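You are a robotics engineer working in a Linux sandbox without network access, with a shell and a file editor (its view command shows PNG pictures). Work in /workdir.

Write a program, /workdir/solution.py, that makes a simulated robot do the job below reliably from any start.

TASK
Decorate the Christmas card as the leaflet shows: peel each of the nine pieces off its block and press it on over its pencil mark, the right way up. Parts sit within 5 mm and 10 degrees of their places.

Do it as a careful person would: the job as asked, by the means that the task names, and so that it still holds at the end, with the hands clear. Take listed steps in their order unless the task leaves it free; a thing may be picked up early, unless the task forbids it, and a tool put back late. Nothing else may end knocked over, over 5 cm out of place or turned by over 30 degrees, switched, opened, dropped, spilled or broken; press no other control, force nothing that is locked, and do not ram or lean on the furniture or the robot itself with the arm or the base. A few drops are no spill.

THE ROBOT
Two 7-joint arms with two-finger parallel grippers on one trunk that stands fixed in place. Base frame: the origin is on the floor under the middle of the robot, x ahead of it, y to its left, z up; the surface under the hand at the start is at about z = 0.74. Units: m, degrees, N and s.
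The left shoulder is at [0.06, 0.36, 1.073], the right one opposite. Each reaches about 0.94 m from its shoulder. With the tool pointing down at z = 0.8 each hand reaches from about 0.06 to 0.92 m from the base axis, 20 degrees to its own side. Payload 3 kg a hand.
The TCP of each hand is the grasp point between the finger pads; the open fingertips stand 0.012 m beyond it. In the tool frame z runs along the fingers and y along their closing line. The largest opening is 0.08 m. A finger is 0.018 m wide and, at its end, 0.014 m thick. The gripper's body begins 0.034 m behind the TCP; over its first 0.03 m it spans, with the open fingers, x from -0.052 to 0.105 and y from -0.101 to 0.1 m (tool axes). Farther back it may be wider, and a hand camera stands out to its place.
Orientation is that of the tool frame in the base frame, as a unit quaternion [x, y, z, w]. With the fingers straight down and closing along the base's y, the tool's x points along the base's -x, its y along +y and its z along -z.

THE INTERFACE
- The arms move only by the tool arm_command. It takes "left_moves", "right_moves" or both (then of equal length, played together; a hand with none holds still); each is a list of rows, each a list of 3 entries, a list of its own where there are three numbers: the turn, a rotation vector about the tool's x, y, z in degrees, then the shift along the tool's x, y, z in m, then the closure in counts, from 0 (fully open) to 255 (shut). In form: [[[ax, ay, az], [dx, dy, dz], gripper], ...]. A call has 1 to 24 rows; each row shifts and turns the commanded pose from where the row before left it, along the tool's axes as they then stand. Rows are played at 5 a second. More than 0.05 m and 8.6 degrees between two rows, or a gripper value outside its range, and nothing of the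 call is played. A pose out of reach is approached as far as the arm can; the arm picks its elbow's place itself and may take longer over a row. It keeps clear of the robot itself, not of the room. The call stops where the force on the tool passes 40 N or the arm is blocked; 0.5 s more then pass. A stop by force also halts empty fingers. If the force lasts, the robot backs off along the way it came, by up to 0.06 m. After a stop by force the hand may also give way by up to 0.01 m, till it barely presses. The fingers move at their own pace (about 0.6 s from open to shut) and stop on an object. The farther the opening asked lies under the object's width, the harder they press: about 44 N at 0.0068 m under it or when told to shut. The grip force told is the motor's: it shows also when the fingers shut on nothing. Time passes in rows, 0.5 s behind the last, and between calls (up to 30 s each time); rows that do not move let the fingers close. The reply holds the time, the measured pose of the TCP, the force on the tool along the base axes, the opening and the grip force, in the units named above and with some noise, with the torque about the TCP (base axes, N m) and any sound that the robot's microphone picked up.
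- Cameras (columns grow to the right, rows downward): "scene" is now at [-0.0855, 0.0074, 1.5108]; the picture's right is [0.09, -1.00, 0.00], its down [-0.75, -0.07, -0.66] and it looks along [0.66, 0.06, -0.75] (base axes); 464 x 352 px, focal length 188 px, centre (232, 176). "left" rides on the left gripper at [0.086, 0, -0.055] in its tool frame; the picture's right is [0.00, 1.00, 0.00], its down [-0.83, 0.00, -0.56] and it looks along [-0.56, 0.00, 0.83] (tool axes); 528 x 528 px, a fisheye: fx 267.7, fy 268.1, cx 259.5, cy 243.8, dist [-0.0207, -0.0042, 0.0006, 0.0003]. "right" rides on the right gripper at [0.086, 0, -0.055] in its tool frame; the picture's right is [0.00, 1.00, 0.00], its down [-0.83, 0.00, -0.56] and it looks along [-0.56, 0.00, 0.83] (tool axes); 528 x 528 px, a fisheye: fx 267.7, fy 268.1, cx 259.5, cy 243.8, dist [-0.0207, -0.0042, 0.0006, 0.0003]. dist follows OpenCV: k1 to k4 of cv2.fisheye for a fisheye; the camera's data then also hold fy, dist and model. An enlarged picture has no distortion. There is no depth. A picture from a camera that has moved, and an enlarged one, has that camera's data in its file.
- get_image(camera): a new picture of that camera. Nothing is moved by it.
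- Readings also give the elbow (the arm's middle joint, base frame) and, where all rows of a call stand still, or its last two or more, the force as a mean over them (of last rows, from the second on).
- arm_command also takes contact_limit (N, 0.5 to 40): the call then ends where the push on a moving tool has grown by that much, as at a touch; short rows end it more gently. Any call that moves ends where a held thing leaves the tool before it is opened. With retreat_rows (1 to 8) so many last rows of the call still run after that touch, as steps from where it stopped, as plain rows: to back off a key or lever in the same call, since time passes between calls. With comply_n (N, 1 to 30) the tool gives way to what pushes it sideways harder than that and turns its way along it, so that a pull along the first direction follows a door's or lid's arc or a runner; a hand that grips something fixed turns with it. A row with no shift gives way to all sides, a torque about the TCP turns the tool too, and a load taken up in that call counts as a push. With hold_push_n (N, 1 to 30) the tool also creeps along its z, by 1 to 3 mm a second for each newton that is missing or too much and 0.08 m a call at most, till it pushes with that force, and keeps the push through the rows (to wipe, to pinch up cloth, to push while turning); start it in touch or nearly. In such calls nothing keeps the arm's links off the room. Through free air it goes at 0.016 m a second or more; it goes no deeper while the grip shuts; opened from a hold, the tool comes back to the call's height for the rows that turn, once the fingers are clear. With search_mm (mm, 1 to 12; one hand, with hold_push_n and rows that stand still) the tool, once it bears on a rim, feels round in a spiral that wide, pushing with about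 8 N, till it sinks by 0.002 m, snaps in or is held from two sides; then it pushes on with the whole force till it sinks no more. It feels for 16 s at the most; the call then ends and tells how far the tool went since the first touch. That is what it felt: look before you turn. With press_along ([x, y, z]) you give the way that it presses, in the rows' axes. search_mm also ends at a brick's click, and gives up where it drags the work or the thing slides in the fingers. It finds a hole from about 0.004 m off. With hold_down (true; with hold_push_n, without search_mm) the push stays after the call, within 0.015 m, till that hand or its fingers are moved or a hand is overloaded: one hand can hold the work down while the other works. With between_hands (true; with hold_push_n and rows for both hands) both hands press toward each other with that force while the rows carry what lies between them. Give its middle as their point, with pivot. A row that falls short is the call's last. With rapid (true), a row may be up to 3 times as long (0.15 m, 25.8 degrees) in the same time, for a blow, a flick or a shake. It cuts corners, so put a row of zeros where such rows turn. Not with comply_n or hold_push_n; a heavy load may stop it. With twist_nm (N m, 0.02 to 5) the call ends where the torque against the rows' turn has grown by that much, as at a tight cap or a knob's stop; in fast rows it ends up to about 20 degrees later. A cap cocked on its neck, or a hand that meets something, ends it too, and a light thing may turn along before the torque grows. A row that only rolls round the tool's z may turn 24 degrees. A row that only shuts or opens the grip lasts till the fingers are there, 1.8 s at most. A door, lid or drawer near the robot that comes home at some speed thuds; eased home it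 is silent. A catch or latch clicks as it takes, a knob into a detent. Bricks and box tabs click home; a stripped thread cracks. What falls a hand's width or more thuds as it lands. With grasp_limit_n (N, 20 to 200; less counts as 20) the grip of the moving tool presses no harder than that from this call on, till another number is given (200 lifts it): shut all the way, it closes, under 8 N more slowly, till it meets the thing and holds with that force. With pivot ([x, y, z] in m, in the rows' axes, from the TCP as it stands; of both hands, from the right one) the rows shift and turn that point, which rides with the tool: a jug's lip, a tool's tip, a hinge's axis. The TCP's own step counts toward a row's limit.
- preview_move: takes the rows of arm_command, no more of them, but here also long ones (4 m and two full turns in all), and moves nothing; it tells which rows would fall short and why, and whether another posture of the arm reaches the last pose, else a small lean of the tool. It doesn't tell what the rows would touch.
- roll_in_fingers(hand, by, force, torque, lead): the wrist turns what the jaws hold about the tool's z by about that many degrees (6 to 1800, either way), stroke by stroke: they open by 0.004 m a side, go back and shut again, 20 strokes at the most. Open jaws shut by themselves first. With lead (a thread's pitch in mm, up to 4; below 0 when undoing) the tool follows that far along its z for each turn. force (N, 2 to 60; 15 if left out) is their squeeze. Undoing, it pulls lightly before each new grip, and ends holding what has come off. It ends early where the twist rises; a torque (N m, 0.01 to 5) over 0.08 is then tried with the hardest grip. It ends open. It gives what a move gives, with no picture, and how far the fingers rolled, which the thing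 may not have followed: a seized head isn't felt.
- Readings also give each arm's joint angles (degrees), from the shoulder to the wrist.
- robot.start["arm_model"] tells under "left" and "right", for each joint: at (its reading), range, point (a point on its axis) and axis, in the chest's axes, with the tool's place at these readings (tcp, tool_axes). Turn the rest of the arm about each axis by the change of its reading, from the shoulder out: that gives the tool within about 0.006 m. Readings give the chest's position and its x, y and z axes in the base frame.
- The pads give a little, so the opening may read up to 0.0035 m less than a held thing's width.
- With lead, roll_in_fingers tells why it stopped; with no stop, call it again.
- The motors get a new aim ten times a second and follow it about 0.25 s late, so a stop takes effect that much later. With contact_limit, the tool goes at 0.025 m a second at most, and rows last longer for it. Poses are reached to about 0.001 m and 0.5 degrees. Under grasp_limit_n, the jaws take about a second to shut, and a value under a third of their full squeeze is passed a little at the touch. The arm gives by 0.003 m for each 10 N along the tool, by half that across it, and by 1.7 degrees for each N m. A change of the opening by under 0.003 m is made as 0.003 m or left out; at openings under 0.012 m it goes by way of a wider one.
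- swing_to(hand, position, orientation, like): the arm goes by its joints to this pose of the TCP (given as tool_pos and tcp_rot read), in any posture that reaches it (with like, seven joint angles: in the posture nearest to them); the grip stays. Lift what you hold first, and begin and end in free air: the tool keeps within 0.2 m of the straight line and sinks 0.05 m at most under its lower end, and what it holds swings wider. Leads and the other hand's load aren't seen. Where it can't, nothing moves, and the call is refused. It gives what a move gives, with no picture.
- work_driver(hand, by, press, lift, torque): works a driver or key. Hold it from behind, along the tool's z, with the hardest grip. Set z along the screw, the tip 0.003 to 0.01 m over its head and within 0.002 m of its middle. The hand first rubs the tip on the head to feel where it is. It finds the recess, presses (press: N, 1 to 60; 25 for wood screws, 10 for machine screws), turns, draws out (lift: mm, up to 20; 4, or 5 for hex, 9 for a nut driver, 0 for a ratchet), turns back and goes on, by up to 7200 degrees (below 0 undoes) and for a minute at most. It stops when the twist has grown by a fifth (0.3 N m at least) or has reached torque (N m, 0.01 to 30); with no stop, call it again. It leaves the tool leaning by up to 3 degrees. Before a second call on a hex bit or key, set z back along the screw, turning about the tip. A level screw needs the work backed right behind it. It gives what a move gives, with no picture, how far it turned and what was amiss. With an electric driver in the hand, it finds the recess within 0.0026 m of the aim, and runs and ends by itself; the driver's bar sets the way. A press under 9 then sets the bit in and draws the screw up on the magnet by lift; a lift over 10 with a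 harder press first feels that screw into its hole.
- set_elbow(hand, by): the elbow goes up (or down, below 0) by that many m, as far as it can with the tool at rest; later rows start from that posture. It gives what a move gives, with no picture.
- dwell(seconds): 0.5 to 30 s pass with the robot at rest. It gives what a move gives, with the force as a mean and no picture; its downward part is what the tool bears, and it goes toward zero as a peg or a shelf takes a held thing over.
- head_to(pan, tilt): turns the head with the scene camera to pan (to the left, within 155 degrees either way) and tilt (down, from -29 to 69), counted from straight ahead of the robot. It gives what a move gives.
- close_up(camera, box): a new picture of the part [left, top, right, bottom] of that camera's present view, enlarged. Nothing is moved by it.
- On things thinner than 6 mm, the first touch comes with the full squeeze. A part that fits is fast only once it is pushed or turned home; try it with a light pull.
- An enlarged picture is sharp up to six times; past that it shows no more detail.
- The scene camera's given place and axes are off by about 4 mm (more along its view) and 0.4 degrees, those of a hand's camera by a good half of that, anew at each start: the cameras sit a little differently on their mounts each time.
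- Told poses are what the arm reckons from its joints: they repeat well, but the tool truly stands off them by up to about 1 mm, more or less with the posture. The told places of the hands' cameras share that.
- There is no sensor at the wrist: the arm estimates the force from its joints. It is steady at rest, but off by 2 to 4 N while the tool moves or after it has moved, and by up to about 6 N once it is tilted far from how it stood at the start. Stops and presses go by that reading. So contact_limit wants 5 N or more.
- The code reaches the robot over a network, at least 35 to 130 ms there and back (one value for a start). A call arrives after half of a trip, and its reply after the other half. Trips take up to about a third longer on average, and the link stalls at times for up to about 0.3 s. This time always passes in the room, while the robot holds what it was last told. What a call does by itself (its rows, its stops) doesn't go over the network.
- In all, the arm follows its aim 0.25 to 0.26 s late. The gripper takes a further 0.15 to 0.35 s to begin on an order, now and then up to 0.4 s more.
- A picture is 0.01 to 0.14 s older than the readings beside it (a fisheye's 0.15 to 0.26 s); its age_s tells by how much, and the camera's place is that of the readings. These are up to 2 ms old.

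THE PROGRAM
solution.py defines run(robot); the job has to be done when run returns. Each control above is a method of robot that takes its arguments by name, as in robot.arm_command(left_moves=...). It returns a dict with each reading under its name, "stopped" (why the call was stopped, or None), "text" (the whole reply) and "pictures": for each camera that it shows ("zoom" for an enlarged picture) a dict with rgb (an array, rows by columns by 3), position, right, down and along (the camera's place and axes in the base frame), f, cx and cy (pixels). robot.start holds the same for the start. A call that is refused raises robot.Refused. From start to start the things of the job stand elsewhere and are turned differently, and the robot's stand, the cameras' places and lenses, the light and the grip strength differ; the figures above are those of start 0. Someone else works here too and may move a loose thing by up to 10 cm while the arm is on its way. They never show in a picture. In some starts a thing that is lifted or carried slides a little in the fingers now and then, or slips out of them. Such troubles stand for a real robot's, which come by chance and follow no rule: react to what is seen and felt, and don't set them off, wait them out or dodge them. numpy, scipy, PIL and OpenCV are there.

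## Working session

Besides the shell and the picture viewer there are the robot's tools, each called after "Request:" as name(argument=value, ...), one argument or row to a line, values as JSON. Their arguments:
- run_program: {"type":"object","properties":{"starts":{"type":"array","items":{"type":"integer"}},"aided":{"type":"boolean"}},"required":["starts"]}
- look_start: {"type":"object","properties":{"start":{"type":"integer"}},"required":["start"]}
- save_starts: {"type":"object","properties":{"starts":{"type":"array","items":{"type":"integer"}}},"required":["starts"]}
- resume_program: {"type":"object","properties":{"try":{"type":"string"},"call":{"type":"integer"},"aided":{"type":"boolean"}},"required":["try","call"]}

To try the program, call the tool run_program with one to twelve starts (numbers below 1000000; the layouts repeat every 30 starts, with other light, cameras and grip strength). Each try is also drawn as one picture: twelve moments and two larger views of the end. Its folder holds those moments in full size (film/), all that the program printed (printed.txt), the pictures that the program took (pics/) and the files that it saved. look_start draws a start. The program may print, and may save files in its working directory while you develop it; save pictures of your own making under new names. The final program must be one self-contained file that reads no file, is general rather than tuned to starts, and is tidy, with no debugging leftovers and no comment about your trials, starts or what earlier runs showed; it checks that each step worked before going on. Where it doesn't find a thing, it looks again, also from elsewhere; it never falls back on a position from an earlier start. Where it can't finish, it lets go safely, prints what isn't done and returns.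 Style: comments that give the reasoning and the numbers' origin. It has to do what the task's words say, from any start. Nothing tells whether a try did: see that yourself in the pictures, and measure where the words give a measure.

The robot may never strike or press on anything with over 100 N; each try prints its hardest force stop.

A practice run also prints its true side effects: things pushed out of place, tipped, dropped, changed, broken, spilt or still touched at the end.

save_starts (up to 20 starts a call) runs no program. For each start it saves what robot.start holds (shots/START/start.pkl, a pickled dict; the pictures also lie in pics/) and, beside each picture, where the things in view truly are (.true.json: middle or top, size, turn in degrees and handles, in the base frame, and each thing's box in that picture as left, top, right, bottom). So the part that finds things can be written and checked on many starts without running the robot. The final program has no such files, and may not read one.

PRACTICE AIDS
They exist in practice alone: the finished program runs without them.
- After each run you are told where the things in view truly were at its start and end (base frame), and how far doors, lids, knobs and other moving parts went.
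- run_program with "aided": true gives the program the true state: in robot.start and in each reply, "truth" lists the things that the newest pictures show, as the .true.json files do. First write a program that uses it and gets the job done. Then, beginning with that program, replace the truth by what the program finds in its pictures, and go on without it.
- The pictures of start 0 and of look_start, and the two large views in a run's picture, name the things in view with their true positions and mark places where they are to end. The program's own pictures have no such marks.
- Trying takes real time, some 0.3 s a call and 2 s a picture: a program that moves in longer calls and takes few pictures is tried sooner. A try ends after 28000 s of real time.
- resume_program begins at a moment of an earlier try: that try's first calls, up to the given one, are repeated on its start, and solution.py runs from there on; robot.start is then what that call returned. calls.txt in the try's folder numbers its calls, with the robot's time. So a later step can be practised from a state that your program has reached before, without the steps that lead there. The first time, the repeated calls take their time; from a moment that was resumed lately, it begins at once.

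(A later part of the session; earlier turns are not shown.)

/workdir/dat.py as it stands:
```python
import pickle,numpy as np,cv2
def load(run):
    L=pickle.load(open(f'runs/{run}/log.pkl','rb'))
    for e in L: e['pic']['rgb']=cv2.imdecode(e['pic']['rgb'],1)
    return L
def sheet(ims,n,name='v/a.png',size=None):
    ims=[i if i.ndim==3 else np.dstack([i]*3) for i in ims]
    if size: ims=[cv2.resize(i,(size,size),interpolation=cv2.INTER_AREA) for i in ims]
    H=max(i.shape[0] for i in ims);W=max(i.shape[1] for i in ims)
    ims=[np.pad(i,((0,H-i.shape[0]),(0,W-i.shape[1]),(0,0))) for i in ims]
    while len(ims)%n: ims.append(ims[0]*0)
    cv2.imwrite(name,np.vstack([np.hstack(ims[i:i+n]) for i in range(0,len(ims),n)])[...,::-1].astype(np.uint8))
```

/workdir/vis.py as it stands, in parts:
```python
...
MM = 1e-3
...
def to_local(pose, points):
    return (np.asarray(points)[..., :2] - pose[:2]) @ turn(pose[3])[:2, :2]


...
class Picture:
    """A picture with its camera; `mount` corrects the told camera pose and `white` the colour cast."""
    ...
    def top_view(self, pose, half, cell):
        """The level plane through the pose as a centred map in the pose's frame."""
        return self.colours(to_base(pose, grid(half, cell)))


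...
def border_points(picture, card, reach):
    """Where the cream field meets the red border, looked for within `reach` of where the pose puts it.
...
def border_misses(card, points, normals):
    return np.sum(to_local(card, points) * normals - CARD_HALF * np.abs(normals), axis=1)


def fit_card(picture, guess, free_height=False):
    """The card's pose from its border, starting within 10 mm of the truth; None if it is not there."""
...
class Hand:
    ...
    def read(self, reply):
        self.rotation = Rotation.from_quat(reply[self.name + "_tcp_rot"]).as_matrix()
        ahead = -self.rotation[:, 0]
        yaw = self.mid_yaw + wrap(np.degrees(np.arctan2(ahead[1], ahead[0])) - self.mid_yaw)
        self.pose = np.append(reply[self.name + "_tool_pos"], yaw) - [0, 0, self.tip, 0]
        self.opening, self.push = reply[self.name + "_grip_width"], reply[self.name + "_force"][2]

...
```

View /workdir/runs/026_start1/film.png

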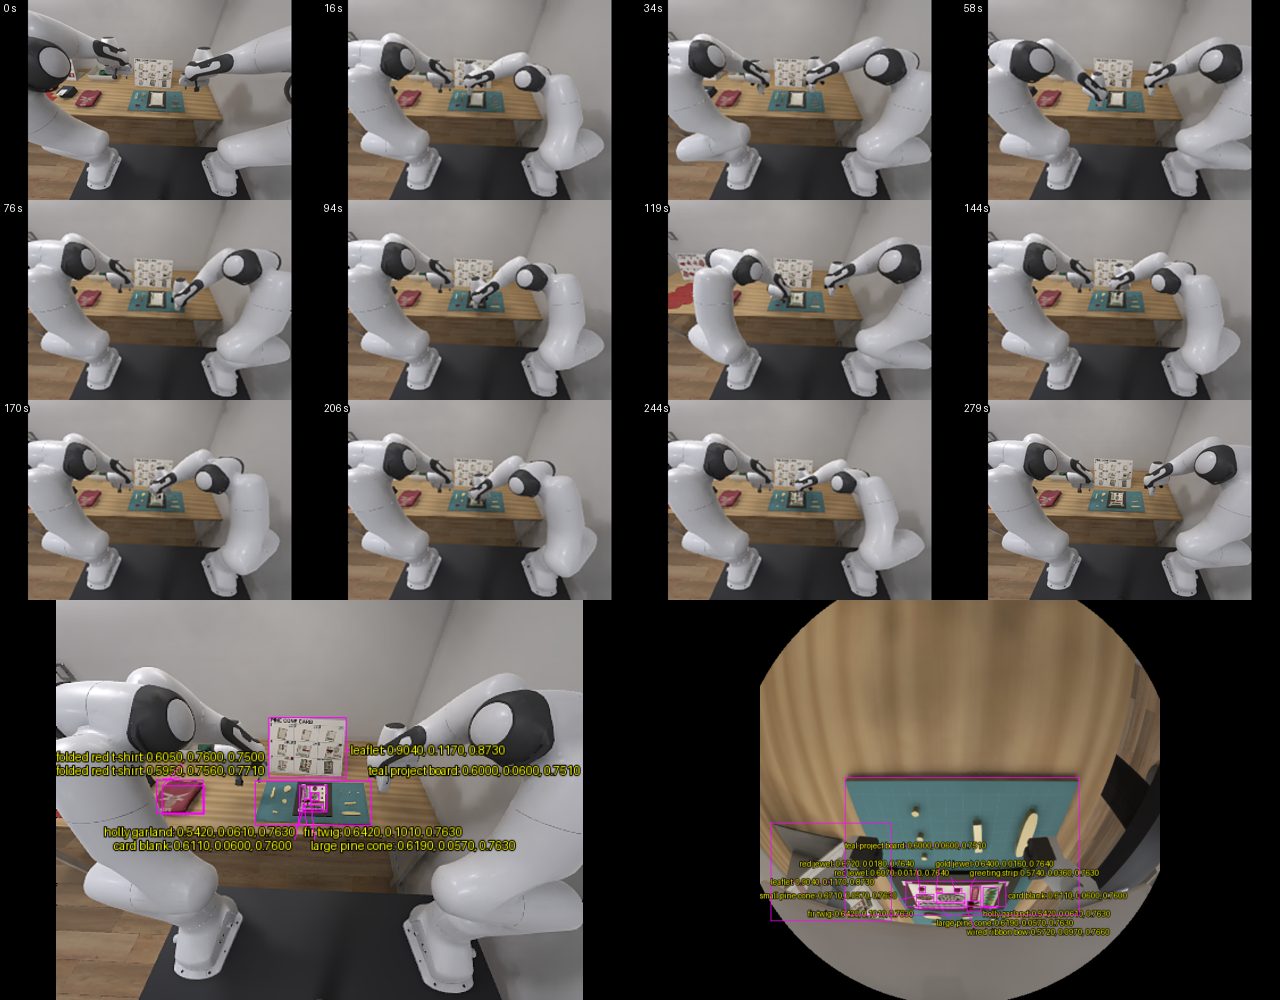

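```bash
cd /workdir; grep -v "   play" runs/026_start1/log.txt | cut -c1-150 | sed -n '1,200p' | grep -v follow.*True
```

```text
   3.7 find_card right (607.9 57.3 762.1 -0.1)
  15.6 CALIB right (609.2 59.6 762.1 -0.1) tip 10.7 mount [2.6 0.7 0.8] [-0.08 -0.08 -0.01] [1.   1.02 0.97]
  18.4 find_card left (614.1 60.0 762.1 0.0)
  30.2 CALIB left (610.1 60.7 762.1 0.0) tip 11.0 mount [ 0.2 -0.2 -5.8] [0.17 0.12 0.08] [1.03 1.02 0.95]
  34.2   find fir twig #7 140 90 -> (30.2 215.2 -2.0 -0.0) 0.84 0.83s TRUE (30.1 214.2 -3.1 -0.0) tilt 0
  34.2   find fir twig #7 140 90 -> (-93.2 -188.7 -2.0 86.9) 0.65 0.86s TRUE (30.1 214.2 -3.1 -0.0) tilt 0
  34.2   find holly garland #7 140 90 -> (-66.9 90.8 -2.0 -90.3) 0.59 0.84s TRUE (-95.2 -185.7 -3.1 -0.0) tilt 0
  34.2   find holly garland #7 140 90 -> (-94.7 -185.8 -2.0 0.0) 0.75 0.85s TRUE (-95.2 -185.7 -3.1 -0.0) tilt 0
  34.2   find large pine cone #7 140 90 -> (59.3 145.8 -2.0 -20.5) 0.82 0.74s TRUE (60.0 144.2 -3.1 -20.0) tilt 0
  34.2   find large pine cone #7 140 90 -> (-94.1 -78.7 -2.0 63.4) 0.52 0.74s TRUE (60.0 144.2 -3.1 -20.0) tilt 0
  34.2   find small pine cone #7 140 90 -> (-30.0 145.8 -2.0 26.5) 0.8 0.37s TRUE (-30.0 144.3 -3.1 25.0) tilt 0
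  34.2   find small pine cone #7 140 90 -> (-28.7 -202.2 -2.0 -81.7) 0.63 0.36s TRUE (-30.0 144.3 -3.1 25.0) tilt 0
  34.2   find greeting strip #7 140 90 -> (-81.3 94.0 -2.0 -89.9) 0.61 0.97s TRUE (-30.2 -185.7 -3.1 6.0) tilt 0
  34.2   find greeting strip #7 140 90 -> (-30.8 -185.7 -2.0 4.7) 0.78 0.97s TRUE (-30.2 -185.7 -3.1 6.0) tilt 0
  34.2   find ribbon bow #7 140 180 -> (-101.6 179.9 -2.0 -11.2) 0.87 1.18s TRUE (-99.9 179.3 -3.1 -10.0) tilt 0
  34.2   find ribbon bow #7 140 180 -> (53.5 -70.0 -2.0 98.4) 0.33 1.12s TRUE (-99.9 179.3 -3.1 -10.0) tilt 0
  34.2   find red jewel #7 140 180 -> (70.4 60.5 -2.0 0.0) 0.41 0.04s TRUE (44.8 -185.8 -3.1 -0.0) tilt 0
  34.2   find red jewel #7 140 180 -> (44.4 -230.8 -2.0 0.0) 0.94 0.04s TRUE (44.8 -230.8 -3.1 -0.0) tilt 0
  34.2   find gold jewel #7 140 180 -> (-45.7 144.3 -2.0 0.0) 0.23 0.04s TRUE (44.9 -140.8 -3.1 -0.0) tilt 0
  34.2   find gold jewel #7 140 180 -> (44.8 -140.6 -2.0 0.0) 0.71 0.04s TRUE (44.9 -140.8 -3.1 -0.0) tilt 0
  34.2   find red jewel #7 140 180 -> (70.0 60.5 -2.0 0.0) 0.42 0.05s TRUE (44.8 -185.8 -3.1 -0.0) tilt 0
  34.2   find red jewel #7 140 180 -> (44.3 -185.7 -2.0 0.0) 0.94 0.04s TRUE (44.8 -185.8 -3.1 -0.0) tilt 0
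  45.8   find holly garland #8 10 15 -> (-95.6 -186.5 -2.0 -0.0) 0.91 0.07s TRUE (-95.2 -185.7 -3.1 -0.0) tilt 0
  47.2   find greeting strip #9 10 15 -> (-30.9 -185.6 -2.0 5.4) 0.85 0.04s TRUE (-30.2 -185.7 -3.1 6.0) tilt 0
  48.8   find red jewel #10 10 15 -> (43.9 -230.8 -2.0 0.0) 0.98 0.01s TRUE (44.8 -230.8 -3.1 -0.0) tilt 0
  50.3   find gold jewel #11 10 15 -> (44.1 -141.5 -2.0 0.0) 0.95 0.01s TRUE (44.9 -140.8 -3.1 -0.0) tilt 0
  51.6   find red jewel #12 10 15 -> (44.1 -185.8 -2.0 0.0) 0.98 0.01s TRUE (44.8 -185.8 -3.1 -0.0) tilt 0
  53.4   find fir twig #13 10 15 -> (29.5 215.4 -2.0 -0.0) 0.87 0.08s TRUE (30.1 214.2 -3.1 -0.0) tilt 0
  54.8   find large pine cone #14 10 15 -> (60.2 145.0 -2.0 -19.7) 0.91 0.05s TRUE (60.0 144.2 -3.1 -20.0) tilt 0
  56.2   find small pine cone #15 10 15 -> (-30.1 145.4 -2.0 26.4) 0.87 0.03s TRUE (-30.0 144.3 -3.1 25.0) tilt 0
  57.5   find ribbon bow #16 10 15 -> (-100.3 179.8 -2.0 -11.2) 0.96 0.03s TRUE (-99.9 179.3 -3.1 -10.0) tilt 0
  57.5 ==  fir twig (29.5 215.4 -2.0 -0.0) (29.9 39.8 0.0 0.0)
  57.5  grip (-5.0 0.0 0.5 -0.0) open 40.5 width 26.5
  60.7   find fir twig #17 10 12 -> (29.6 215.2 -1.8 -0.1) 0.98 0.06s TRUE (30.1 214.2 -3.1 -0.0) tilt 0
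  66.6   find fir twig #18 12 15 -> (27.7 41.3 16.7 1.5) 0.97 0.07s TRUE (28.8 40.9 14.9 1.1) tilt 1
  73.8   find fir twig #19 10 15 -> (30.9 40.6 0.1 1.9) 0.97 0.07s TRUE (31.6 39.5 -1.1 2.0) tilt 0
  73.8 RESULT fir twig True (1.1 0.9 0.0 1.9)
  73.8 ==  holly garland (-95.6 -186.5 -2.0 -0.0) (-67.8 0.0 0.0 0.0)
  73.8  grip (0.0 0.0 0.5 90.0) open 37.0 width 23.0
  76.2   find holly garland #20 10 12 -> (-94.8 -187.6 -1.5 0.1) 0.99 0.06s TRUE (-94.2 -186.5 -3.1 0.0) tilt 0
  82.3   follow #21 False (609.3 61.5 762.1 -0.0)
  85.4 find_card right (609.1 60.9 762.1 -0.4)
  88.8   find holly garland #23 12 15 -> (-67.3 1.7 18.1 -0.7) 0.95 0.07s TRUE (-66.9 4.4 15.9 -0.9) tilt 0
  95.8   find holly garland #24 10 15 -> (-67.5 0.4 0.0 -0.0) 0.96 0.06s TRUE (-67.3 1.8 -1.1 -0.1) tilt 0
  95.8 RESULT holly garland True (0.2 0.4 0.0 -0.0)
  95.8 ==  large pine cone (60.2 145.0 -2.0 -19.7) (8.0 -4.2 0.0 0.0)
  95.8  grip (0.0 0.0 0.5 -90.0) open 66.5 width 52.5
  99.6   find large pine cone #25 10 12 -> (60.8 146.7 -1.9 -19.6) 1.0 0.03s TRUE (60.8 145.7 -3.1 -20.1) tilt 0
 105.7   find large pine cone #26 12 15 -> (6.2 -5.6 15.8 0.2) 0.99 0.03s TRUE (6.5 -6.8 14.9 0.0) tilt 0
 112.4   find large pine cone #27 10 15 -> (8.6 -3.5 -0.1 -0.2) 0.99 0.03s TRUE (8.6 -4.7 -1.1 0.0) tilt 0
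 112.4 RESULT large pine cone True (0.6 0.8 0.0 -0.2)
 112.4 ==  small pine cone (-30.1 145.4 -2.0 26.4) (60.9 -2.1 0.0 0.0)
 112.4  grip (0.0 0.0 0.5 0.0) open 39.5 width 25.5
 116.4   find small pine cone #28 10 12 -> (-30.9 145.2 -2.1 26.4) 0.99 0.02s TRUE (-30.4 144.3 -3.1 25.0) tilt 0
 122.5   find small pine cone #29 12 15 -> (61.9 -4.1 15.7 0.5) 0.99 0.02s TRUE (62.1 -4.4 14.9 -0.9) tilt 0
 129.4   find small pine cone #30 10 15 -> (60.3 -3.3 0.5 -0.1) 0.99 0.02s TRUE (60.5 -3.7 -1.1 -2.0) tilt 0
 129.4 RESULT small pine cone True (-0.6 -1.2 0.0 -0.1)
 129.4 ==  greeting strip (-30.9 -185.6 -2.0 5.4) (-36.9 -24.0 0.0 0.0)
 129.4  grip (0.0 0.0 0.5 0.0) open 75.0 width 61.0
 132.6   find greeting strip #31 10 12 -> (-31.6 -185.4 -2.1 6.1) 0.98 0.03s TRUE (-30.6 -184.7 -3.1 6.0) tilt 0
 140.6 find_card right (610.3 59.1 762.1 -0.0)
 142.5 !! LOST greeting strip (-36.3 -23.3 0.0 0.1)
 143.8   find greeting strip #34 10 15 -> (-25.6 -23.0 -2.8 0.5) 0.47 0.04s TRUE (-31.4 -128.5 -12.1 4.0) tilt 9
 143.8   find greeting strip #34 60 180 -> (-81.2 -34.3 -1.9 179.9) 0.63 0.38s TRUE (-31.4 -128.5 -12.1 4.0) tilt 9
 143.8   find greeting strip #34 60 180 -> (-83.4 -7.1 -13.6 -179.4) 0.61 0.39s TRUE (-31.4 -128.5 -12.1 4.0) tilt 9
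 143.8  grip (0.0 0.0 0.5 0.0) open 75.0 width 61.0
 149.9   find greeting strip #35 10 12 -> (-79.3 -33.9 -0.1 179.2) 0.64 0.04s TRUE (-31.4 -128.5 -12.1 4.0) tilt 9
 151.9 !! PICK FAILED greeting strip
 153.3   find greeting strip #36 10 15 -> (-80.3 -33.7 0.1 179.7) 0.64 0.04s TRUE (-30.9 -128.1 -12.1 4.0) tilt 9
 153.3   find greeting strip #36 60 180 -> (-81.3 0.8 -4.0 179.3) 0.63 0.38s TRUE (-30.9 -128.1 -12.1 4.0) tilt 9
 153.3   find greeting strip #36 60 180 -> (-82.9 3.2 -11.9 177.8) 0.63 0.38s TRUE (-30.9 -128.1 -12.1 4.0) tilt 9
 153.3  grip (0.0 0.0 0.5 0.0) open 75.0 width 61.0
 155.4   find greeting strip #37 10 12 -> (-81.4 -7.9 -2.5 -164.9) 0.59 0.05s TRUE (-30.9 -128.1 -12.1 4.0) tilt 9
 155.4 !! PICK FAILED greeting strip
 156.8   find greeting strip #38 10 15 -> (-81.1 -0.0 -3.1 177.5) 0.63 0.04s TRUE (-30.9 -128.3 -12.1 4.0) tilt 9
 156.8   find greeting strip #38 60 180 -> (-81.1 -34.5 -3.8 179.9) 0.64 0.37s TRUE (-30.9 -128.3 -12.1 4.0) tilt 9
 156.8   find greeting strip #38 60 180 -> (-82.2 -36.1 -9.0 -179.4) 0.63 0.37s TRUE (-30.9 -128.3 -12.1 4.0) tilt 9
 156.8  grip (0.0 0.0 0.5 0.0) open 75.0 width 61.0
 159.0   find greeting strip #39 10 12 -> (-78.9 -33.1 -0.2 -179.4) 0.64 0.04s TRUE (-30.9 -128.3 -12.1 4.0) tilt 9
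 161.0 !! PICK FAILED greeting strip
 162.4   find greeting strip #40 10 15 -> (-80.4 -33.7 -0.3 -179.9) 0.64 0.04s TRUE (-30.8 -128.2 -12.1 3.9) tilt 9
 162.4   find greeting strip #40 60 180 -> (-80.7 -33.7 -1.8 -179.7) 0.63 0.40s TRUE (-30.8 -128.2 -12.1 3.9) tilt 9
 162.4   find greeting strip #40 60 180 -> (-81.5 -34.4 -5.7 179.9) 0.62 0.39s TRUE (-30.8 -128.2 -12.1 3.9) tilt 9
 162.4  grip (0.0 0.0 0.5 180.0) open 75.0 width 61.0
 168.6   find greeting strip #41 10 12 -> (-86.1 -33.2 -0.1 177.5) 0.61 0.03s TRUE (-30.8 -128.2 -12.1 3.9) tilt 9
 168.6 !! PICK FAILED greeting strip
 170.0   find greeting strip #42 10 15 -> (-82.4 -34.3 6.4 -179.5) 0.59 0.04s TRUE (-30.6 -128.2 -12.1 4.1) tilt 9
 170.0   find greeting strip #42 60 180 -> (-27.2 -23.8 -1.0 179.9) 0.54 0.40s TRUE (-30.6 -128.2 -12.1 4.1) tilt 9
 170.0   find greeting strip #42 60 180 -> (-43.4 -24.5 -13.8 1.0) 0.6 0.40s TRUE (-30.6 -128.2 -12.1 4.1) tilt 9
 170.0 !! NOT SIGHTED greeting strip
 172.3 find_card right (610.3 59.6 762.1 0.0)
 174.1   find greeting strip #44 10 15 -> (-82.3 -34.1 6.0 -179.4) 0.59 0.04s TRUE (-30.3 -128.5 -12.1 4.1) tilt 9
 174.1   find greeting strip #44 60 180 -> (-27.2 -23.8 -1.0 179.9) 0.55 0.37s TRUE (-30.3 -128.5 -12.1 4.1) tilt 9
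 174.1   find greeting strip #44 60 180 -> (-43.3 -21.2 -14.1 0.8) 0.6 0.37s TRUE (-30.3 -128.5 -12.1 4.1) tilt 9
 174.1 !! NOT SIGHTED greeting strip
 178.0   find greeting strip #45 160 180 -> (-31.3 -128.0 -6.5 4.3) 0.96 1.68s TRUE (-30.3 -128.5 -12.1 4.1) tilt 9
 178.0   find greeting strip #45 160 180 -> (-30.6 -128.6 -9.2 4.0) 0.96 1.65s TRUE (-30.3 -128.5 -12.1 4.1) tilt 9
 182.9   find greeting strip #46 10 15 -> (-31.1 -127.9 -6.2 3.5) 0.98 0.04s TRUE (-30.3 -128.5 -12.1 4.1) tilt 9
 182.9  grip (0.0 0.0 0.5 90.0) open 29.0 width 15.0
 184.8   find greeting strip #47 10 12 -> (-31.1 -122.0 -12.2 4.1) 0.66 0.03s TRUE (-30.3 -128.5 -12.1 4.1) tilt 9
 191.5   find greeting strip #48 12 15 -> (-38.3 -20.9 14.9 -0.4) 0.62 0.03s TRUE (-37.4 -30.7 15.9 0.0) tilt 9
 191.5   find greeting strip #48 20 70 -> (-38.3 -20.9 14.9 -0.4) 0.62 0.11s TRUE (-37.4 -30.7 15.9 0.0) tilt 9
 198.0   find greeting strip #49 10 15 -> (-35.6 -32.1 -0.7 -0.2) 0.98 0.04s TRUE (-34.7 -31.2 -1.1 0.0) tilt 0
 198.0  grip (0.0 0.0 0.5 0.0) open 75.0 width 61.0
 201.1   find greeting strip #50 10 12 -> (-36.3 -31.9 -0.1 1.1) 0.96 0.03s TRUE (-34.7 -31.2 -1.1 0.0) tilt 0
 206.2   find greeting strip #51 12 15 -> (-37.3 -24.4 15.7 -1.5) 0.97 0.04s TRUE (-36.3 -24.3 14.9 -0.9) tilt 1
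 213.6   find greeting strip #52 10 15 -> (-36.8 -23.8 0.1 0.6) 0.98 0.04s TRUE (-36.4 -23.6 -1.1 1.0) tilt 0
 213.6 RESULT greeting strip True (0.0 0.2 0.0 0.6)
 213.6 ==  ribbon bow (-100.3 179.8 -2.0 -11.2) (-37.9 35.8 0.0 0.0)
 213.6  grip (3.0 0.0 5.0 0.0) open 54.0 width 40.0
 215.8   find ribbon bow #53 10 12 -> (-99.3 180.6 -2.0 -10.3) 0.94 0.03s TRUE (-100.6 181.3 -3.1 -10.0) tilt 0
 221.5   find ribbon bow #54 12 15 -> (-37.5 35.1 16.1 0.5) 0.76 0.03s TRUE (-38.3 34.0 14.9 -0.0) tilt 0
 228.8   find ribbon bow #55 10 15 -> (-38.3 36.1 0.0 -0.7) 0.96 0.03s TRUE (-39.0 35.7 -1.1 0.0) tilt 0
 228.8 RESULT ribbon bow True (-0.4 0.4 0.0 -0.7)
 228.8 ==  red jewel (43.9 -230.8 -2.0 0.0) (61.9 -41.9 0.0 0.0)
 228.8  grip (0.0 0.0 0.0 90.0) open 24.5 width 10.5
 231.9   find red jewel #56 10 12 -> (45.2 -232.4 -2.0 0.0) 0.85 0.01s TRUE (45.1 -230.3 -3.1 0.0) tilt 0
 245.2   find red jewel #58 10 15 -> (60.9 -42.2 0.0 0.2) 0.96 0.01s TRUE (62.1 -40.9 -1.1 -0.0) tilt 0
 245.2 RESULT red jewel True (-0.9 -0.3 0.0 0.2)
 245.2 ==  gold jewel (44.1 -141.5 -2.0 0.0) (30.0 -44.9 0.0 0.0)
 245.2  grip (0.0 0.0 0.0 90.0) open 25.0 width 11.0
 247.1   find gold jewel #59 10 12 -> (45.2 -141.3 -2.0 0.0) 0.62 0.01s TRUE (45.0 -138.9 -3.1 -0.0) tilt 0
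 259.9   find gold jewel #61 10 15 -> (29.2 -43.8 0.0 -0.1) 0.91 0.01s TRUE (30.4 -42.9 -1.1 -0.1) tilt 0
 259.9 RESULT gold jewel True (-0.8 1.1 0.0 -0.1)
 259.9 ==  red jewel (44.1 -185.8 -2.0 0.0) (-3.9 -42.9 0.0 0.0)
 259.9  grip (0.0 0.0 0.0 90.0) open 25.0 width 11.0
 261.9   find red jewel #62 10 12 -> (45.2 -185.4 -2.0 0.0) 0.8 0.01s TRUE (45.1 -184.0 -3.1 -0.1) tilt 0
 274.9   find red jewel #64 10 15 -> (-4.2 -42.9 0.0 -0.3) 0.95 0.01s TRUE (-2.8 -41.8 -1.1 -0.0) tilt 0
 274.9 RESULT red jewel True (-0.4 0.0 0.0 -0.3)
 274.9 == inspect
 276.2   find fir twig #65 6 6 -> (31.3 40.5 -0.2 2.3) 0.95 0.04s TRUE (32.1 41.5 -1.1 1.9) tilt 0
 276.2   find holly garland #65 6 6 -> (-67.6 0.3 -0.0 0.1) 0.97 0.04s TRUE (-67.9 1.6 -1.1 -0.1) tilt 0
 276.2   find large pine cone #65 6 6 -> (8.5 -3.5 -0.7 -0.0) 0.98 0.03s TRUE (9.1 -2.5 -1.1 -0.1) tilt 0
 276.2   find small pine cone #65 6 6 -> (60.2 -3.3 -0.3 0.2) 0.97 0.01s TRUE (61.1 -2.6 -1.1 -1.1) tilt 0
 276.2   find greeting strip #65 6 6 -> (-36.5 -23.8 -0.1 0.4) 0.97 0.02s TRUE (-36.0 -23.4 -1.1 0.9) tilt 0
 276.2   find ribbon bow #65 6 6 -> (-39.3 36.8 0.0 0.8) 0.82 0.02s TRUE (-37.9 37.6 -1.1 -0.1) tilt 0
 276.2   find red jewel #65 6 6 -> (61.3 -42.4 0.0 0.2) 0.95 0.01s TRUE (62.0 -41.6 -1.1 -0.1) tilt 0
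 276.2   find gold jewel #65 6 6 -> (29.5 -43.8 0.0 -0.1) 0.88 0.01s TRUE (30.0 -43.5 -1.1 -0.1) tilt 0
 276.2   find red jewel #65 6 6 -> (-4.2 -43.2 0.0 -0.3) 0.92 0.01s TRUE (-3.0 -42.5 -1.1 -0.1) tilt 0
 278.7 END
```

```bash
cd /workdir && awk '$1>=129 && $1<=143' runs/026_start1/log.txt | cut -c1-260; echo; awk '$1>=150 && $1<=156' runs/026_start1/log.txt | grep play | cut -c1-260; echo; awk '$1>=245 && $1<=260' runs/026_start1/log.txt | cut -c1-200; echo; grep -h -e "!!" -e "follow.*False" -e STOP.*left runs/026_start[234]/log.txt | cut -c1-200; sed -n 1,14p runs/026_start2/log.txt | cut -c1-220
```

```text
 129.4    play l 4 (121.1 -4.0 57.9 -0.3) err (-0.0 0.2 -5.1 0.0) F [0.4, -0.3, 0.1] w 79.9 {'grasp_limit_n': 200}  elb -0.43 
 129.4   follow #30 True (610.5 60.7 762.1 0.0)
 129.4   find small pine cone #30 10 15 -> (60.3 -3.3 0.5 -0.1) 0.99 0.02s TRUE (60.5 -3.7 -1.1 -2.0) tilt 0
 129.4 RESULT small pine cone True (-0.6 -1.2 0.0 -0.1)
 129.4 ==  greeting strip (-30.9 -185.6 -2.0 5.4) (-36.9 -24.0 0.0 0.0)
 129.4  grip (0.0 0.0 0.5 0.0) open 75.0 width 61.0
 132.6    play r 12 (-30.7 -186.0 16.2 5.0) err (0.2 -0.4 0.2 -0.4) F [-0.8, 0.8, 1.6] w 74.5 {'grasp_limit_n': 200}  elb -0.35 
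 132.6   find greeting strip #31 10 12 -> (-31.6 -185.4 -2.1 6.1) 0.98 0.03s TRUE (-30.6 -184.7 -3.1 6.0) tilt 0
 134.3    play r 5 (-31.5 -185.2 -1.6 6.2) err (0.1 0.2 -0.0 0.0) F [-1.5, 1.6, 2.0] w 74.5 {'contact_limit': 8}  elb -0.34 
 135.6    play r 1 (-31.5 -185.4 -1.6 6.5) err (0.0 -0.2 0.0 0.3) F [-1.8, 1.5, 1.3] w 61.5 {'grasp_limit_n': 20}  elb -0.34 
 138.5    play r 11 (-36.2 -45.8 15.7 0.8) err (0.7 -21.8 -0.8 0.8) F [-0.7, 0.6, 2.6] w 41.5  STOP stopped in row 10 (right hand): the held thing left the tool; the commanded pose is now th elb -0.28 
 138.5   follow #32 True (608.8 59.1 762.1 0.0)
 140.6    play r 6 (45.3 -0.5 132.6 0.1) err (-0.7 -0.5 -0.4 0.1) F [0.2, 1.4, 0.9] w 0.0   elb -0.28 
 140.6 find_card right (610.3 59.1 762.1 -0.0)
 142.5    play r 5 (-36.3 -23.3 16.7 0.1) err (0.6 0.7 0.2 0.1) F [-0.6, 1.0, 1.8] w 0.0 {'grasp_limit_n': 200}  elb -0.27 
 142.5 !! LOST greeting strip (-36.3 -23.3 0.0 0.1)

 151.9    play r 5 (-78.9 -34.2 3.2 179.1) err (0.4 -0.3 2.8 -0.1) F [-2.6, 0.3, 5.3] w 74.8 {'contact_limit': 8} STOP stopped in row 5 (right hand): the force on the tool changed by as much as was asked; the  elb -0.36 
 153.3    play r 4 (-141.0 -33.1 63.0 179.1) err (0.2 0.3 0.0 0.0) F [-2.1, 2.0, 1.5] w 79.9 {'grasp_limit_n': 200}  elb -0.37 
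 155.4    play r 3 (-82.5 1.3 15.2 179.0) err (-1.2 0.5 -0.8 -0.3) F [-1.2, 0.4, 1.5] w 74.8 {'grasp_limit_n': 200}  elb -0.34 

 245.2    play r 4 (61.8 18.3 58.4 90.0) err (0.1 0.3 -4.7 -0.2) F [-1.1, 1.5, 1.9] w 79.9 {'grasp_limit_n': 200}  elb -0.27 
 245.2   follow #58 True (609.9 58.9 762.1 0.0)
 245.2   find red jewel #58 10 15 -> (60.9 -42.2 0.0 0.2) 0.96 0.01s TRUE (62.1 -40.9 -1.1 -0.0) tilt 0
 245.2 RESULT red jewel True (-0.9 -0.3 0.0 0.2)
 245.2 ==  gold jewel (44.1 -141.5 -2.0 0.0) (30.0 -44.9 0.0 0.0)
 245.2  grip (0.0 0.0 0.0 90.0) open 25.0 width 11.0
 247.1    play r 5 (44.2 -141.7 15.7 90.1) err (0.1 -0.2 -0.3 0.1) F [-1.5, 1.8, 2.6] w 24.5 {'grasp_limit_n': 200}  elb -0.35 
 247.1   find gold jewel #59 10 12 -> (45.2 -141.3 -2.0 0.0) 0.62 0.01s TRUE (45.0 -138.9 -3.1 -0.0) tilt 0
 248.8    play r 5 (45.1 -141.4 -2.3 90.1) err (-0.1 -0.1 -0.3 0.1) F [-1.3, 0.7, 2.2] w 24.5 {'contact_limit': 8}  elb -0.34 
 250.6    play r 1 (45.1 -141.4 -2.1 90.1) err (0.0 0.0 0.1 -0.0) F [-1.2, 0.7, 2.2] w 10.9 {'grasp_limit_n': 20}  elb -0.34 
 253.0    play r 9 (30.5 -44.8 16.1 90.0) err (0.5 0.1 0.1 -0.0) F [-1.3, 0.3, 2.6] w 10.9   elb -0.3 
 253.0   follow #60 True (609.7 58.2 762.1 0.1)
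 255.9    play r 8 (30.0 -44.9 0.0 89.9) err (-0.0 -0.1 0.0 -0.1) F [-2.7, -0.3, 2.3] w 15.0   elb -0.3 
 258.6    play r 7 (29.9 -45.0 6.0 89.7) err (-0.1 -0.1 5.0 -0.2) F [-6.1, -2.7, 10.1] w 0.0 {'grasp_limit_n': 200}  elb -0.3 
 259.9    play r 4 (30.5 15.7 58.0 89.7) err (0.2 0.7 -5.0 0.0) F [-3.8, -0.2, 3.6] w 79.9 {'grasp_limit_n': 200}  elb -0.28 
 259.9   follow #61 True (609.5 58.9 762.1 0.1)
 259.9   find gold jewel #61 10 15 -> (29.2 -43.8 0.0 -0.1) 0.91 0.01s TRUE (30.4 -42.9 -1.1 -0.1) tilt 0
 259.9 RESULT gold jewel True (-0.8 1.1 0.0 -0.1)
 259.9 ==  red jewel (44.1 -185.8 -2.0 0.0) (-3.9 -42.9 0.0 0.0)
 259.9  grip (0.0 0.0 0.0 90.0) open 25.0 width 11.0

  22.3    play l 16 (0.0 -0.1 -3.4 -0.1) err (0.6 -0.3 11.6 0.0) F [0.0, 0.4, 0.3] w 30.4 {'contact_limit': 6} STOP stopped in row 12 (left hand): the force on the tool changed by as much as was asked
  24.4    play l 8 (0.2 -0.2 -3.4 0.0) err (0.4 -0.1 11.6 -0.0) F [-0.4, 0.7, 0.5] w 30.4 {'contact_limit': 6} STOP stopped in row 4 (left hand): the force on the tool changed by as much as was asked;
 114.5   follow #27 False (458.3 10.4 764.1 0.2)
  21.7    play l 16 (-0.2 0.4 1.8 0.4) err (0.3 -0.1 16.8 0.0) F [1.4, 0.2, 1.1] w 29.7 {'contact_limit': 6} STOP stopped in row 10 (left hand): the force on the tool changed by as much as was asked; 
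  23.9    play l 10 (-0.1 0.7 1.8 0.4) err (0.3 -0.2 16.8 0.0) F [1.2, 0.0, 0.1] w 29.7 {'contact_limit': 6} STOP stopped in row 5 (left hand): the force on the tool changed by as much as was asked; t
  22.8    play l 16 (0.7 0.1 -2.0 -0.6) err (0.6 -0.8 13.0 -0.0) F [-0.3, 0.8, 2.5] w 30.4 {'contact_limit': 6} STOP stopped in row 12 (left hand): the force on the tool changed by as much as was aske
  24.9    play l 8 (0.5 0.4 -1.8 -0.6) err (0.1 0.2 13.2 0.0) F [-0.2, 1.0, 0.4] w 30.4 {'contact_limit': 6} STOP stopped in row 4 (left hand): the force on the tool changed by as much as was asked; t
   3.2    play r 7 (-34.6 15.1 132.3 0.1) err (0.4 0.1 -0.7 0.1) F [-0.6, 0.4, 0.5] w 80.0 {'grasp_limit_n': 200}  elb -0.26 
   3.2 find_card right (458.1 12.2 764.1 -0.3)
   4.9    play r 4 (-0.5 0.0 16.5 0.2) err (-0.5 0.0 0.5 -0.1) F [-1.7, 0.7, -0.6] w 30.1 {'grasp_limit_n': 200}  elb -0.24 
   7.8    play r 16 (-0.1 -0.1 -2.9 0.2) err (0.4 -0.1 12.1 0.0) F [-3.1, 1.6, 1.6] w 30.1 {'contact_limit': 6} STOP stopped in row 12 (right hand): the force on the tool changed by as much as was asked; the elb -0.24 
   8.5    play r 1 (-0.3 0.3 0.2 0.2) err (-0.2 0.4 0.1 -0.0) F [-1.8, 0.3, -0.4] w 30.1   elb -0.24 
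  10.0    play r 8 (-0.0 0.0 -2.8 0.2) err (0.3 -0.3 12.2 0.0) F [-3.2, -0.8, 0.9] w 30.1 {'contact_limit': 6} STOP stopped in row 4 (right hand): the force on the tool changed by as much as was asked; the  elb -0.24 
  10.8    play r 1 (-0.1 0.0 -0.5 0.2) err (-0.1 0.0 -0.7 -0.0) F [-2.6, 0.9, -1.8] w 30.1   elb -0.24 
  12.9    play r 8 (41.9 42.0 64.1 45.2) err (-0.3 -0.6 1.0 -0.1) F [-2.2, 0.8, -2.0] w 79.7 {'grasp_limit_n': 200}  elb -0.26 
  15.0    play r 7 (-0.4 53.0 97.4 90.1) err (-0.1 0.0 -0.6 -0.2) F [-2.2, 0.6, -0.5] w 79.7 {'grasp_limit_n': 200}  elb -0.28 
  15.0 CALIB right (460.5 10.1 764.1 -0.3) tip 9.1 mount [-2.1  2.   1.2] [-0.02  0.   -0.02] [0.99 1.02 0.99]
  17.6    play l 9 (45.7 -0.0 132.8 0.3) err (-0.3 -0.3 -0.2 0.0) F [-0.1, 0.2, -0.8] w 80.0 {'grasp_limit_n': 200}  elb -0.37 
  17.6 find_card left (464.7 10.6 764.1 0.1)
  19.3    play l 4 (-0.6 0.2 15.8 -0.1) err (-0.6 0.2 -0.2 0.0) F [-0.5, 0.1, 0.5] w 30.4 {'grasp_limit_n': 200}  elb -0.37 
  22.3    play l 16 (0.0 -0.1 -3.4 -0.1) err (0.6 -0.3 11.6 0.0) F [0.0, 0.4, 0.3] w 30.4 {'contact_limit': 6} STOP stopped in row 12 (left hand): the force on the tool changed by as much as was asked; the  elb -0.37 
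```

```bash
cd /workdir && cat > t8.py <<'EOF'
from vis import *; from dat import *; import re,sys
np.set_printoptions(precision=1,suppress=True,linewidth=200)
def runinfo(run):
    T=open(f'runs/{run}/log.txt').read(); C={}
    for m in re.finditer(r'CALIB (\w+) \((.*?)\) tip \S+ mount \[(.*?)\] \[(.*?)\] \[(.*?)\]',T):
        v=[np.array(g.split(),float) for g in m.groups()[1:]]
        C[m[1]]=(v[0]*[MM,MM,MM,1],np.r_[v[1]*MM,np.radians(v[2])],v[3])
    return T,C,load(run)
def pic(L,C,i):
    e=L[i]; return Picture(e['pic'],e['last'][e['hand']+'_grip_width'],*C[e['hand']][1:])
if __name__=='__main__':
  ims=[]
  for run in sys.argv[1:]:
    T,C,L=runinfo(run)
    for m in re.finditer(r'follow #(\d+) (\w+)',T):
        i=int(m[1]); p=pic(L,C,i); card=C[L[i]['hand']][0]
        if p.origin[2]>0.86 : continue
        pts,n,ex=border_points(p,card,3*MM); good=np.abs(border_misses(card,pts,n))<2*MM
        f=fit_card(p,card)
        print(run[4:],i,m[2],np.abs(n[good]).sum(0),np.abs(ex).sum(0),None if f is None else (f-card)*[1e3,1e3,1e3,1],end=' | ')
        if m[2]=='False':
            rgb,seen=p.top_view(card,(0.11,0.09),0.4*MM); a=(np.clip(rgb,0,255)*np.where(seen,1,0.6)[...,None]).astype(np.uint8).copy()
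            for reach,col in ((12*MM,(0,255,0)),):
              for q in to_local(card,border_points(p,card,reach)[0]): cv2.circle(a,(int(q[1]/0.4e-3+a.shape[1]//2),int(q[0]/0.4e-3+a.shape[0]//2)),2,col,-1)
            ims.append(a[::-1,::-1])
    print()
  if ims: sheet(ims,4)
EOF
python t8.py 026_start1 026_start2 026_start3 026_start4
```

```text
start1 18 True [31 52] [40 55] [-0.   0.4  0.  -0.1] | start1 21 False [17 34] [44 45] None | start1 23 True [17 35] [42 46] [-0.4 -0.2  0.  -0. ] | start1 26 True [57 45] [56 47] [ 0.4  0.1  0.  -0. ] | start1 29 True [ 5 51] [14 51] [-0.1  0.7  0.  -0. ] | start1 32 True [30 48] [30 48] [-0.4 -0.4  0.   0.1] | start1 48 True [40 30] [48 41] [ 0.2 -0.9  0.   0.1] | start1 51 True [30 38] [30 40] [-0.8 -0.3  0.   0. ] | start1 54 True [30 42] [30 49] [-0.8  0.3  0.   0. ] | start1 57 True [17 30] [35 30] [ 0.  -1.7  0.  -0. ] | start1 60 True [45 27] [46 30] [ 0.5 -1.5  0.   0.3] | start1 63 True [53 30] [52 30] [ 0.7 -1.4  0.   0.2] | 
start2 18 True [31 53] [39 52] [0.2 0.8 0.  0.1] | start2 21 True [28 34] [38 46] [ 0.4 -0.5  0.   0.2] | start2 24 True [56 45] [56 48] [-0.1  0.7  0.  -0.1] | start2 27 False [ 4 53] [14 53] None | start2 29 True [ 6 52] [14 51] [-0.9  0.7  0.  -0.1] | start2 32 True [30 40] [30 42] [-0.5 -0.7  0.   0.1] | start2 35 True [30 45] [30 48] [-0.2  1.   0.   0.4] | start2 38 True [18 30] [34 30] [ 0.5 -0.5  0.  -0. ] | start2 41 True [45 30] [45 30] [ 0.5 -0.5  0.   0.3] | start2 44 True [53 30] [53 30] [ 1.3 -0.6  0.   0.2] | 
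start3 18 True [30 52] [36 53] [0.1 0.4 0.  0.4] | start3 21 True [38 35] [44 47] [-0.4 -0.9  0.   0. ] | start3 24 True [58 43] [58 47] [-1.   0.9  0.  -0.1] | start3 27 True [ 7 50] [15 49] [-1.1  0.1  0.  -0.2] | start3 30 True [30 38] [30 43] [-0.5 -0.3  0.  -0. ] | start3 33 True [ 3 45] [30 50] [-2.2 -0.5  0.  -0.3] | start3 36 True [27 30] [35 30] [ 0.6 -1.4  0.   0.2] | start3 39 True [48 22] [47 30] [ 0.  -1.7  0.   0.2] | start3 42 True [55 30] [54 30] [-0.5 -0.6  0.   0.1] | 
start4 18 True [33 53] [39 55] [ 0.4  1.1  0.  -0.1] | start4 21 True [41 37] [43 45] [-0.5 -0.4  0.   0.3] | start4 24 True [58 45] [57 47] [ 0.9  0.4  0.  -0.3] | start4 27 True [ 5 50] [14 50] [-0.  -0.7  0.  -0.2] | start4 30 True [30 35] [30 37] [-0.2  0.6  0.  -0.1] | start4 33 True [30 31] [44 52] [-1.3  1.4  0.  -0.4] | start4 36 True [13 30] [36 30] None | start4 39 True [35 30] [43 30] [-1.4 -0.5  0.   0.2] | start4 42 True [53 30] [51 30] [-0.9 -0.3  0.   0.1] | 
```

View /workdir/v/a.png

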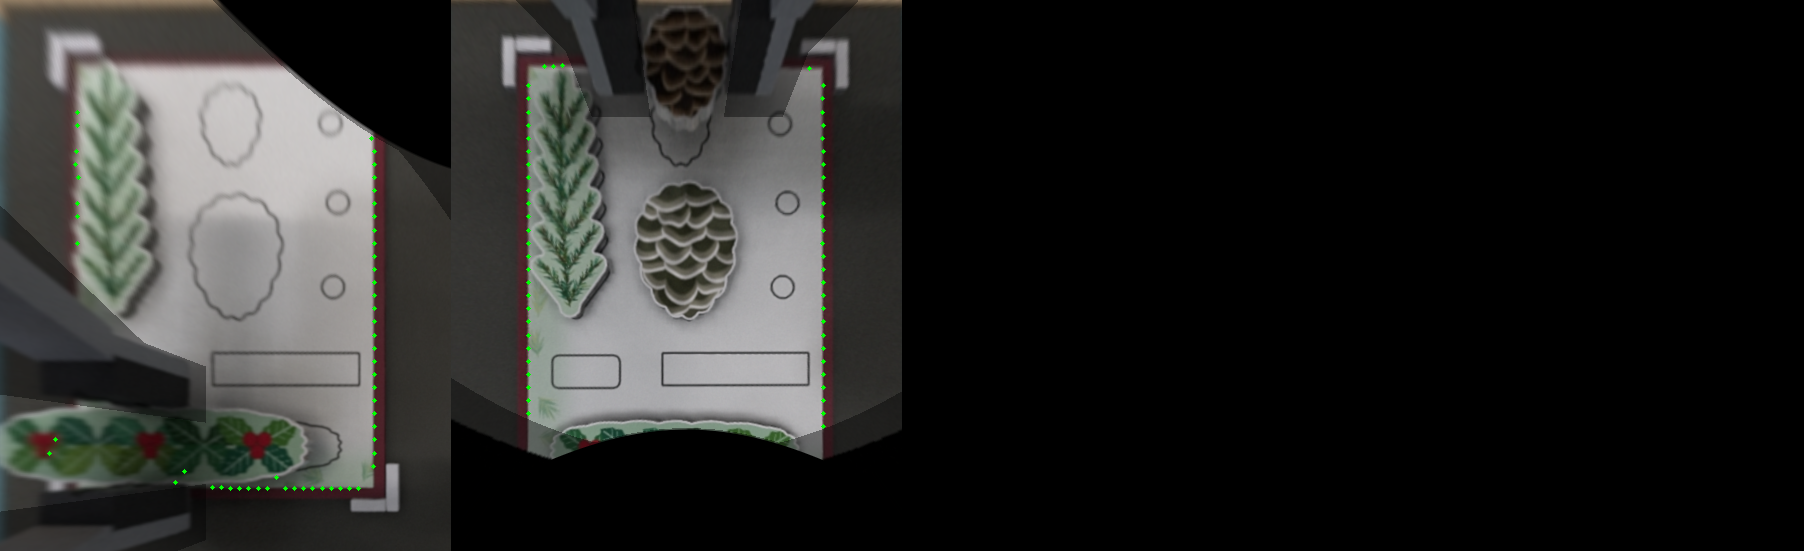

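```bash
cd /workdir && ls v runs/00*/pics | head -70; cat lf.py
```

```text
runs/002_start1/pics:
000_left.json
000_left.png
000_right.json
000_right.png
000_scene.json
000_scene.png

runs/004_start0/pics:
000_left.json
000_left.png
000_right.json
000_right.png
000_scene.json
000_scene.png
001_zoom.json
001_zoom.png
002_zoom.json
002_zoom.png
004_left.json
004_left.png
005_zoom.json
005_zoom.png
007_left.json
007_left.png
010_left.json
010_left.png
012_right.json
012_right.png

runs/005_start0/pics:
000_left.json
000_left.png
000_right.json
000_right.png
000_scene.json
000_scene.png
002_left.json
002_left.png
003_zoom.json
003_zoom.png
004_zoom.json
004_zoom.png
005_zoom.json
005_zoom.png
006_zoom.json
006_zoom.png
007_zoom.json
007_zoom.png
008_zoom.json
008_zoom.png
009_zoom.json
009_zoom.png
010_zoom.json
010_zoom.png
011_zoom.json
011_zoom.png
015_left.json
015_left.png
016_zoom.json
016_zoom.png
017_zoom.json
017_zoom.png
018_zoom.json
018_zoom.png
019_zoom.json
019_zoom.png
023_right.json
023_right.png
024_zoom.json
import pickle,json,numpy as np,cv2
from common import *
ims=[]
for s in range(30):
    st=pickle.load(open(f'shots/{s}/start.pkl','rb'))
    tr=json.load(open(f'shots/{s}/pics/000_scene.true.json'))['things']
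    L=[t for t in tr if t['name']=='leaflet']
    if s==0: print(st.keys(), st['pictures']['left'].keys())
    print(s,st['left_tool_pos'],st['right_tool_pos'],st['left_tcp_rot'],st['head pan, tilt'],[(t['centre'],t['yaw']) for t in tr if t['name'] in('card blank','leaflet')])
    if not L: continue
    b=L[0]['box']; im=st['pictures']['scene']['rgb'][max(b[1],0):b[3]+45,max(b[0]-10,0):b[2]+10]
    ims.append(cv2.resize(im,(300,300),interpolation=cv2.INTER_CUBIC))
while len(ims)%6: ims.append(ims[0]*0)
cv2.imwrite('v/a.png',np.vstack([np.hstack(ims[i:i+6]) for i in range(0,len(ims),6)])[...,::-1])
```

View /workdir/runs/005_start0/pics/003_zoom.png

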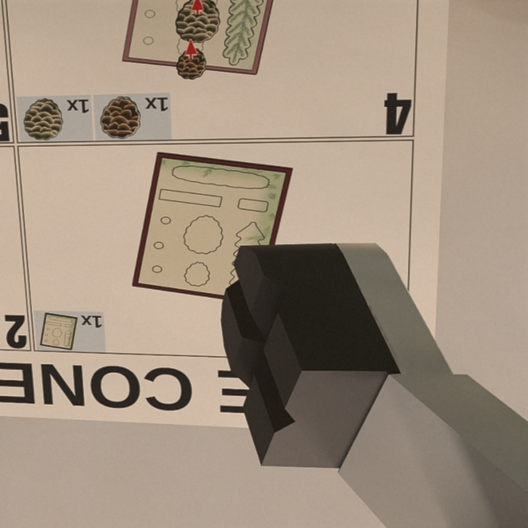

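```bash
cd /workdir && python - <<'EOF'
import cv2,numpy as np
from dat import sheet
ims=[cv2.imread(f'runs/005_start0/pics/{i:03d}_zoom.png')[::-1,::-1,::-1] for i in range(3,12)]
sheet(ims,3,size=440)
EOF
```

```text
(no output)
```

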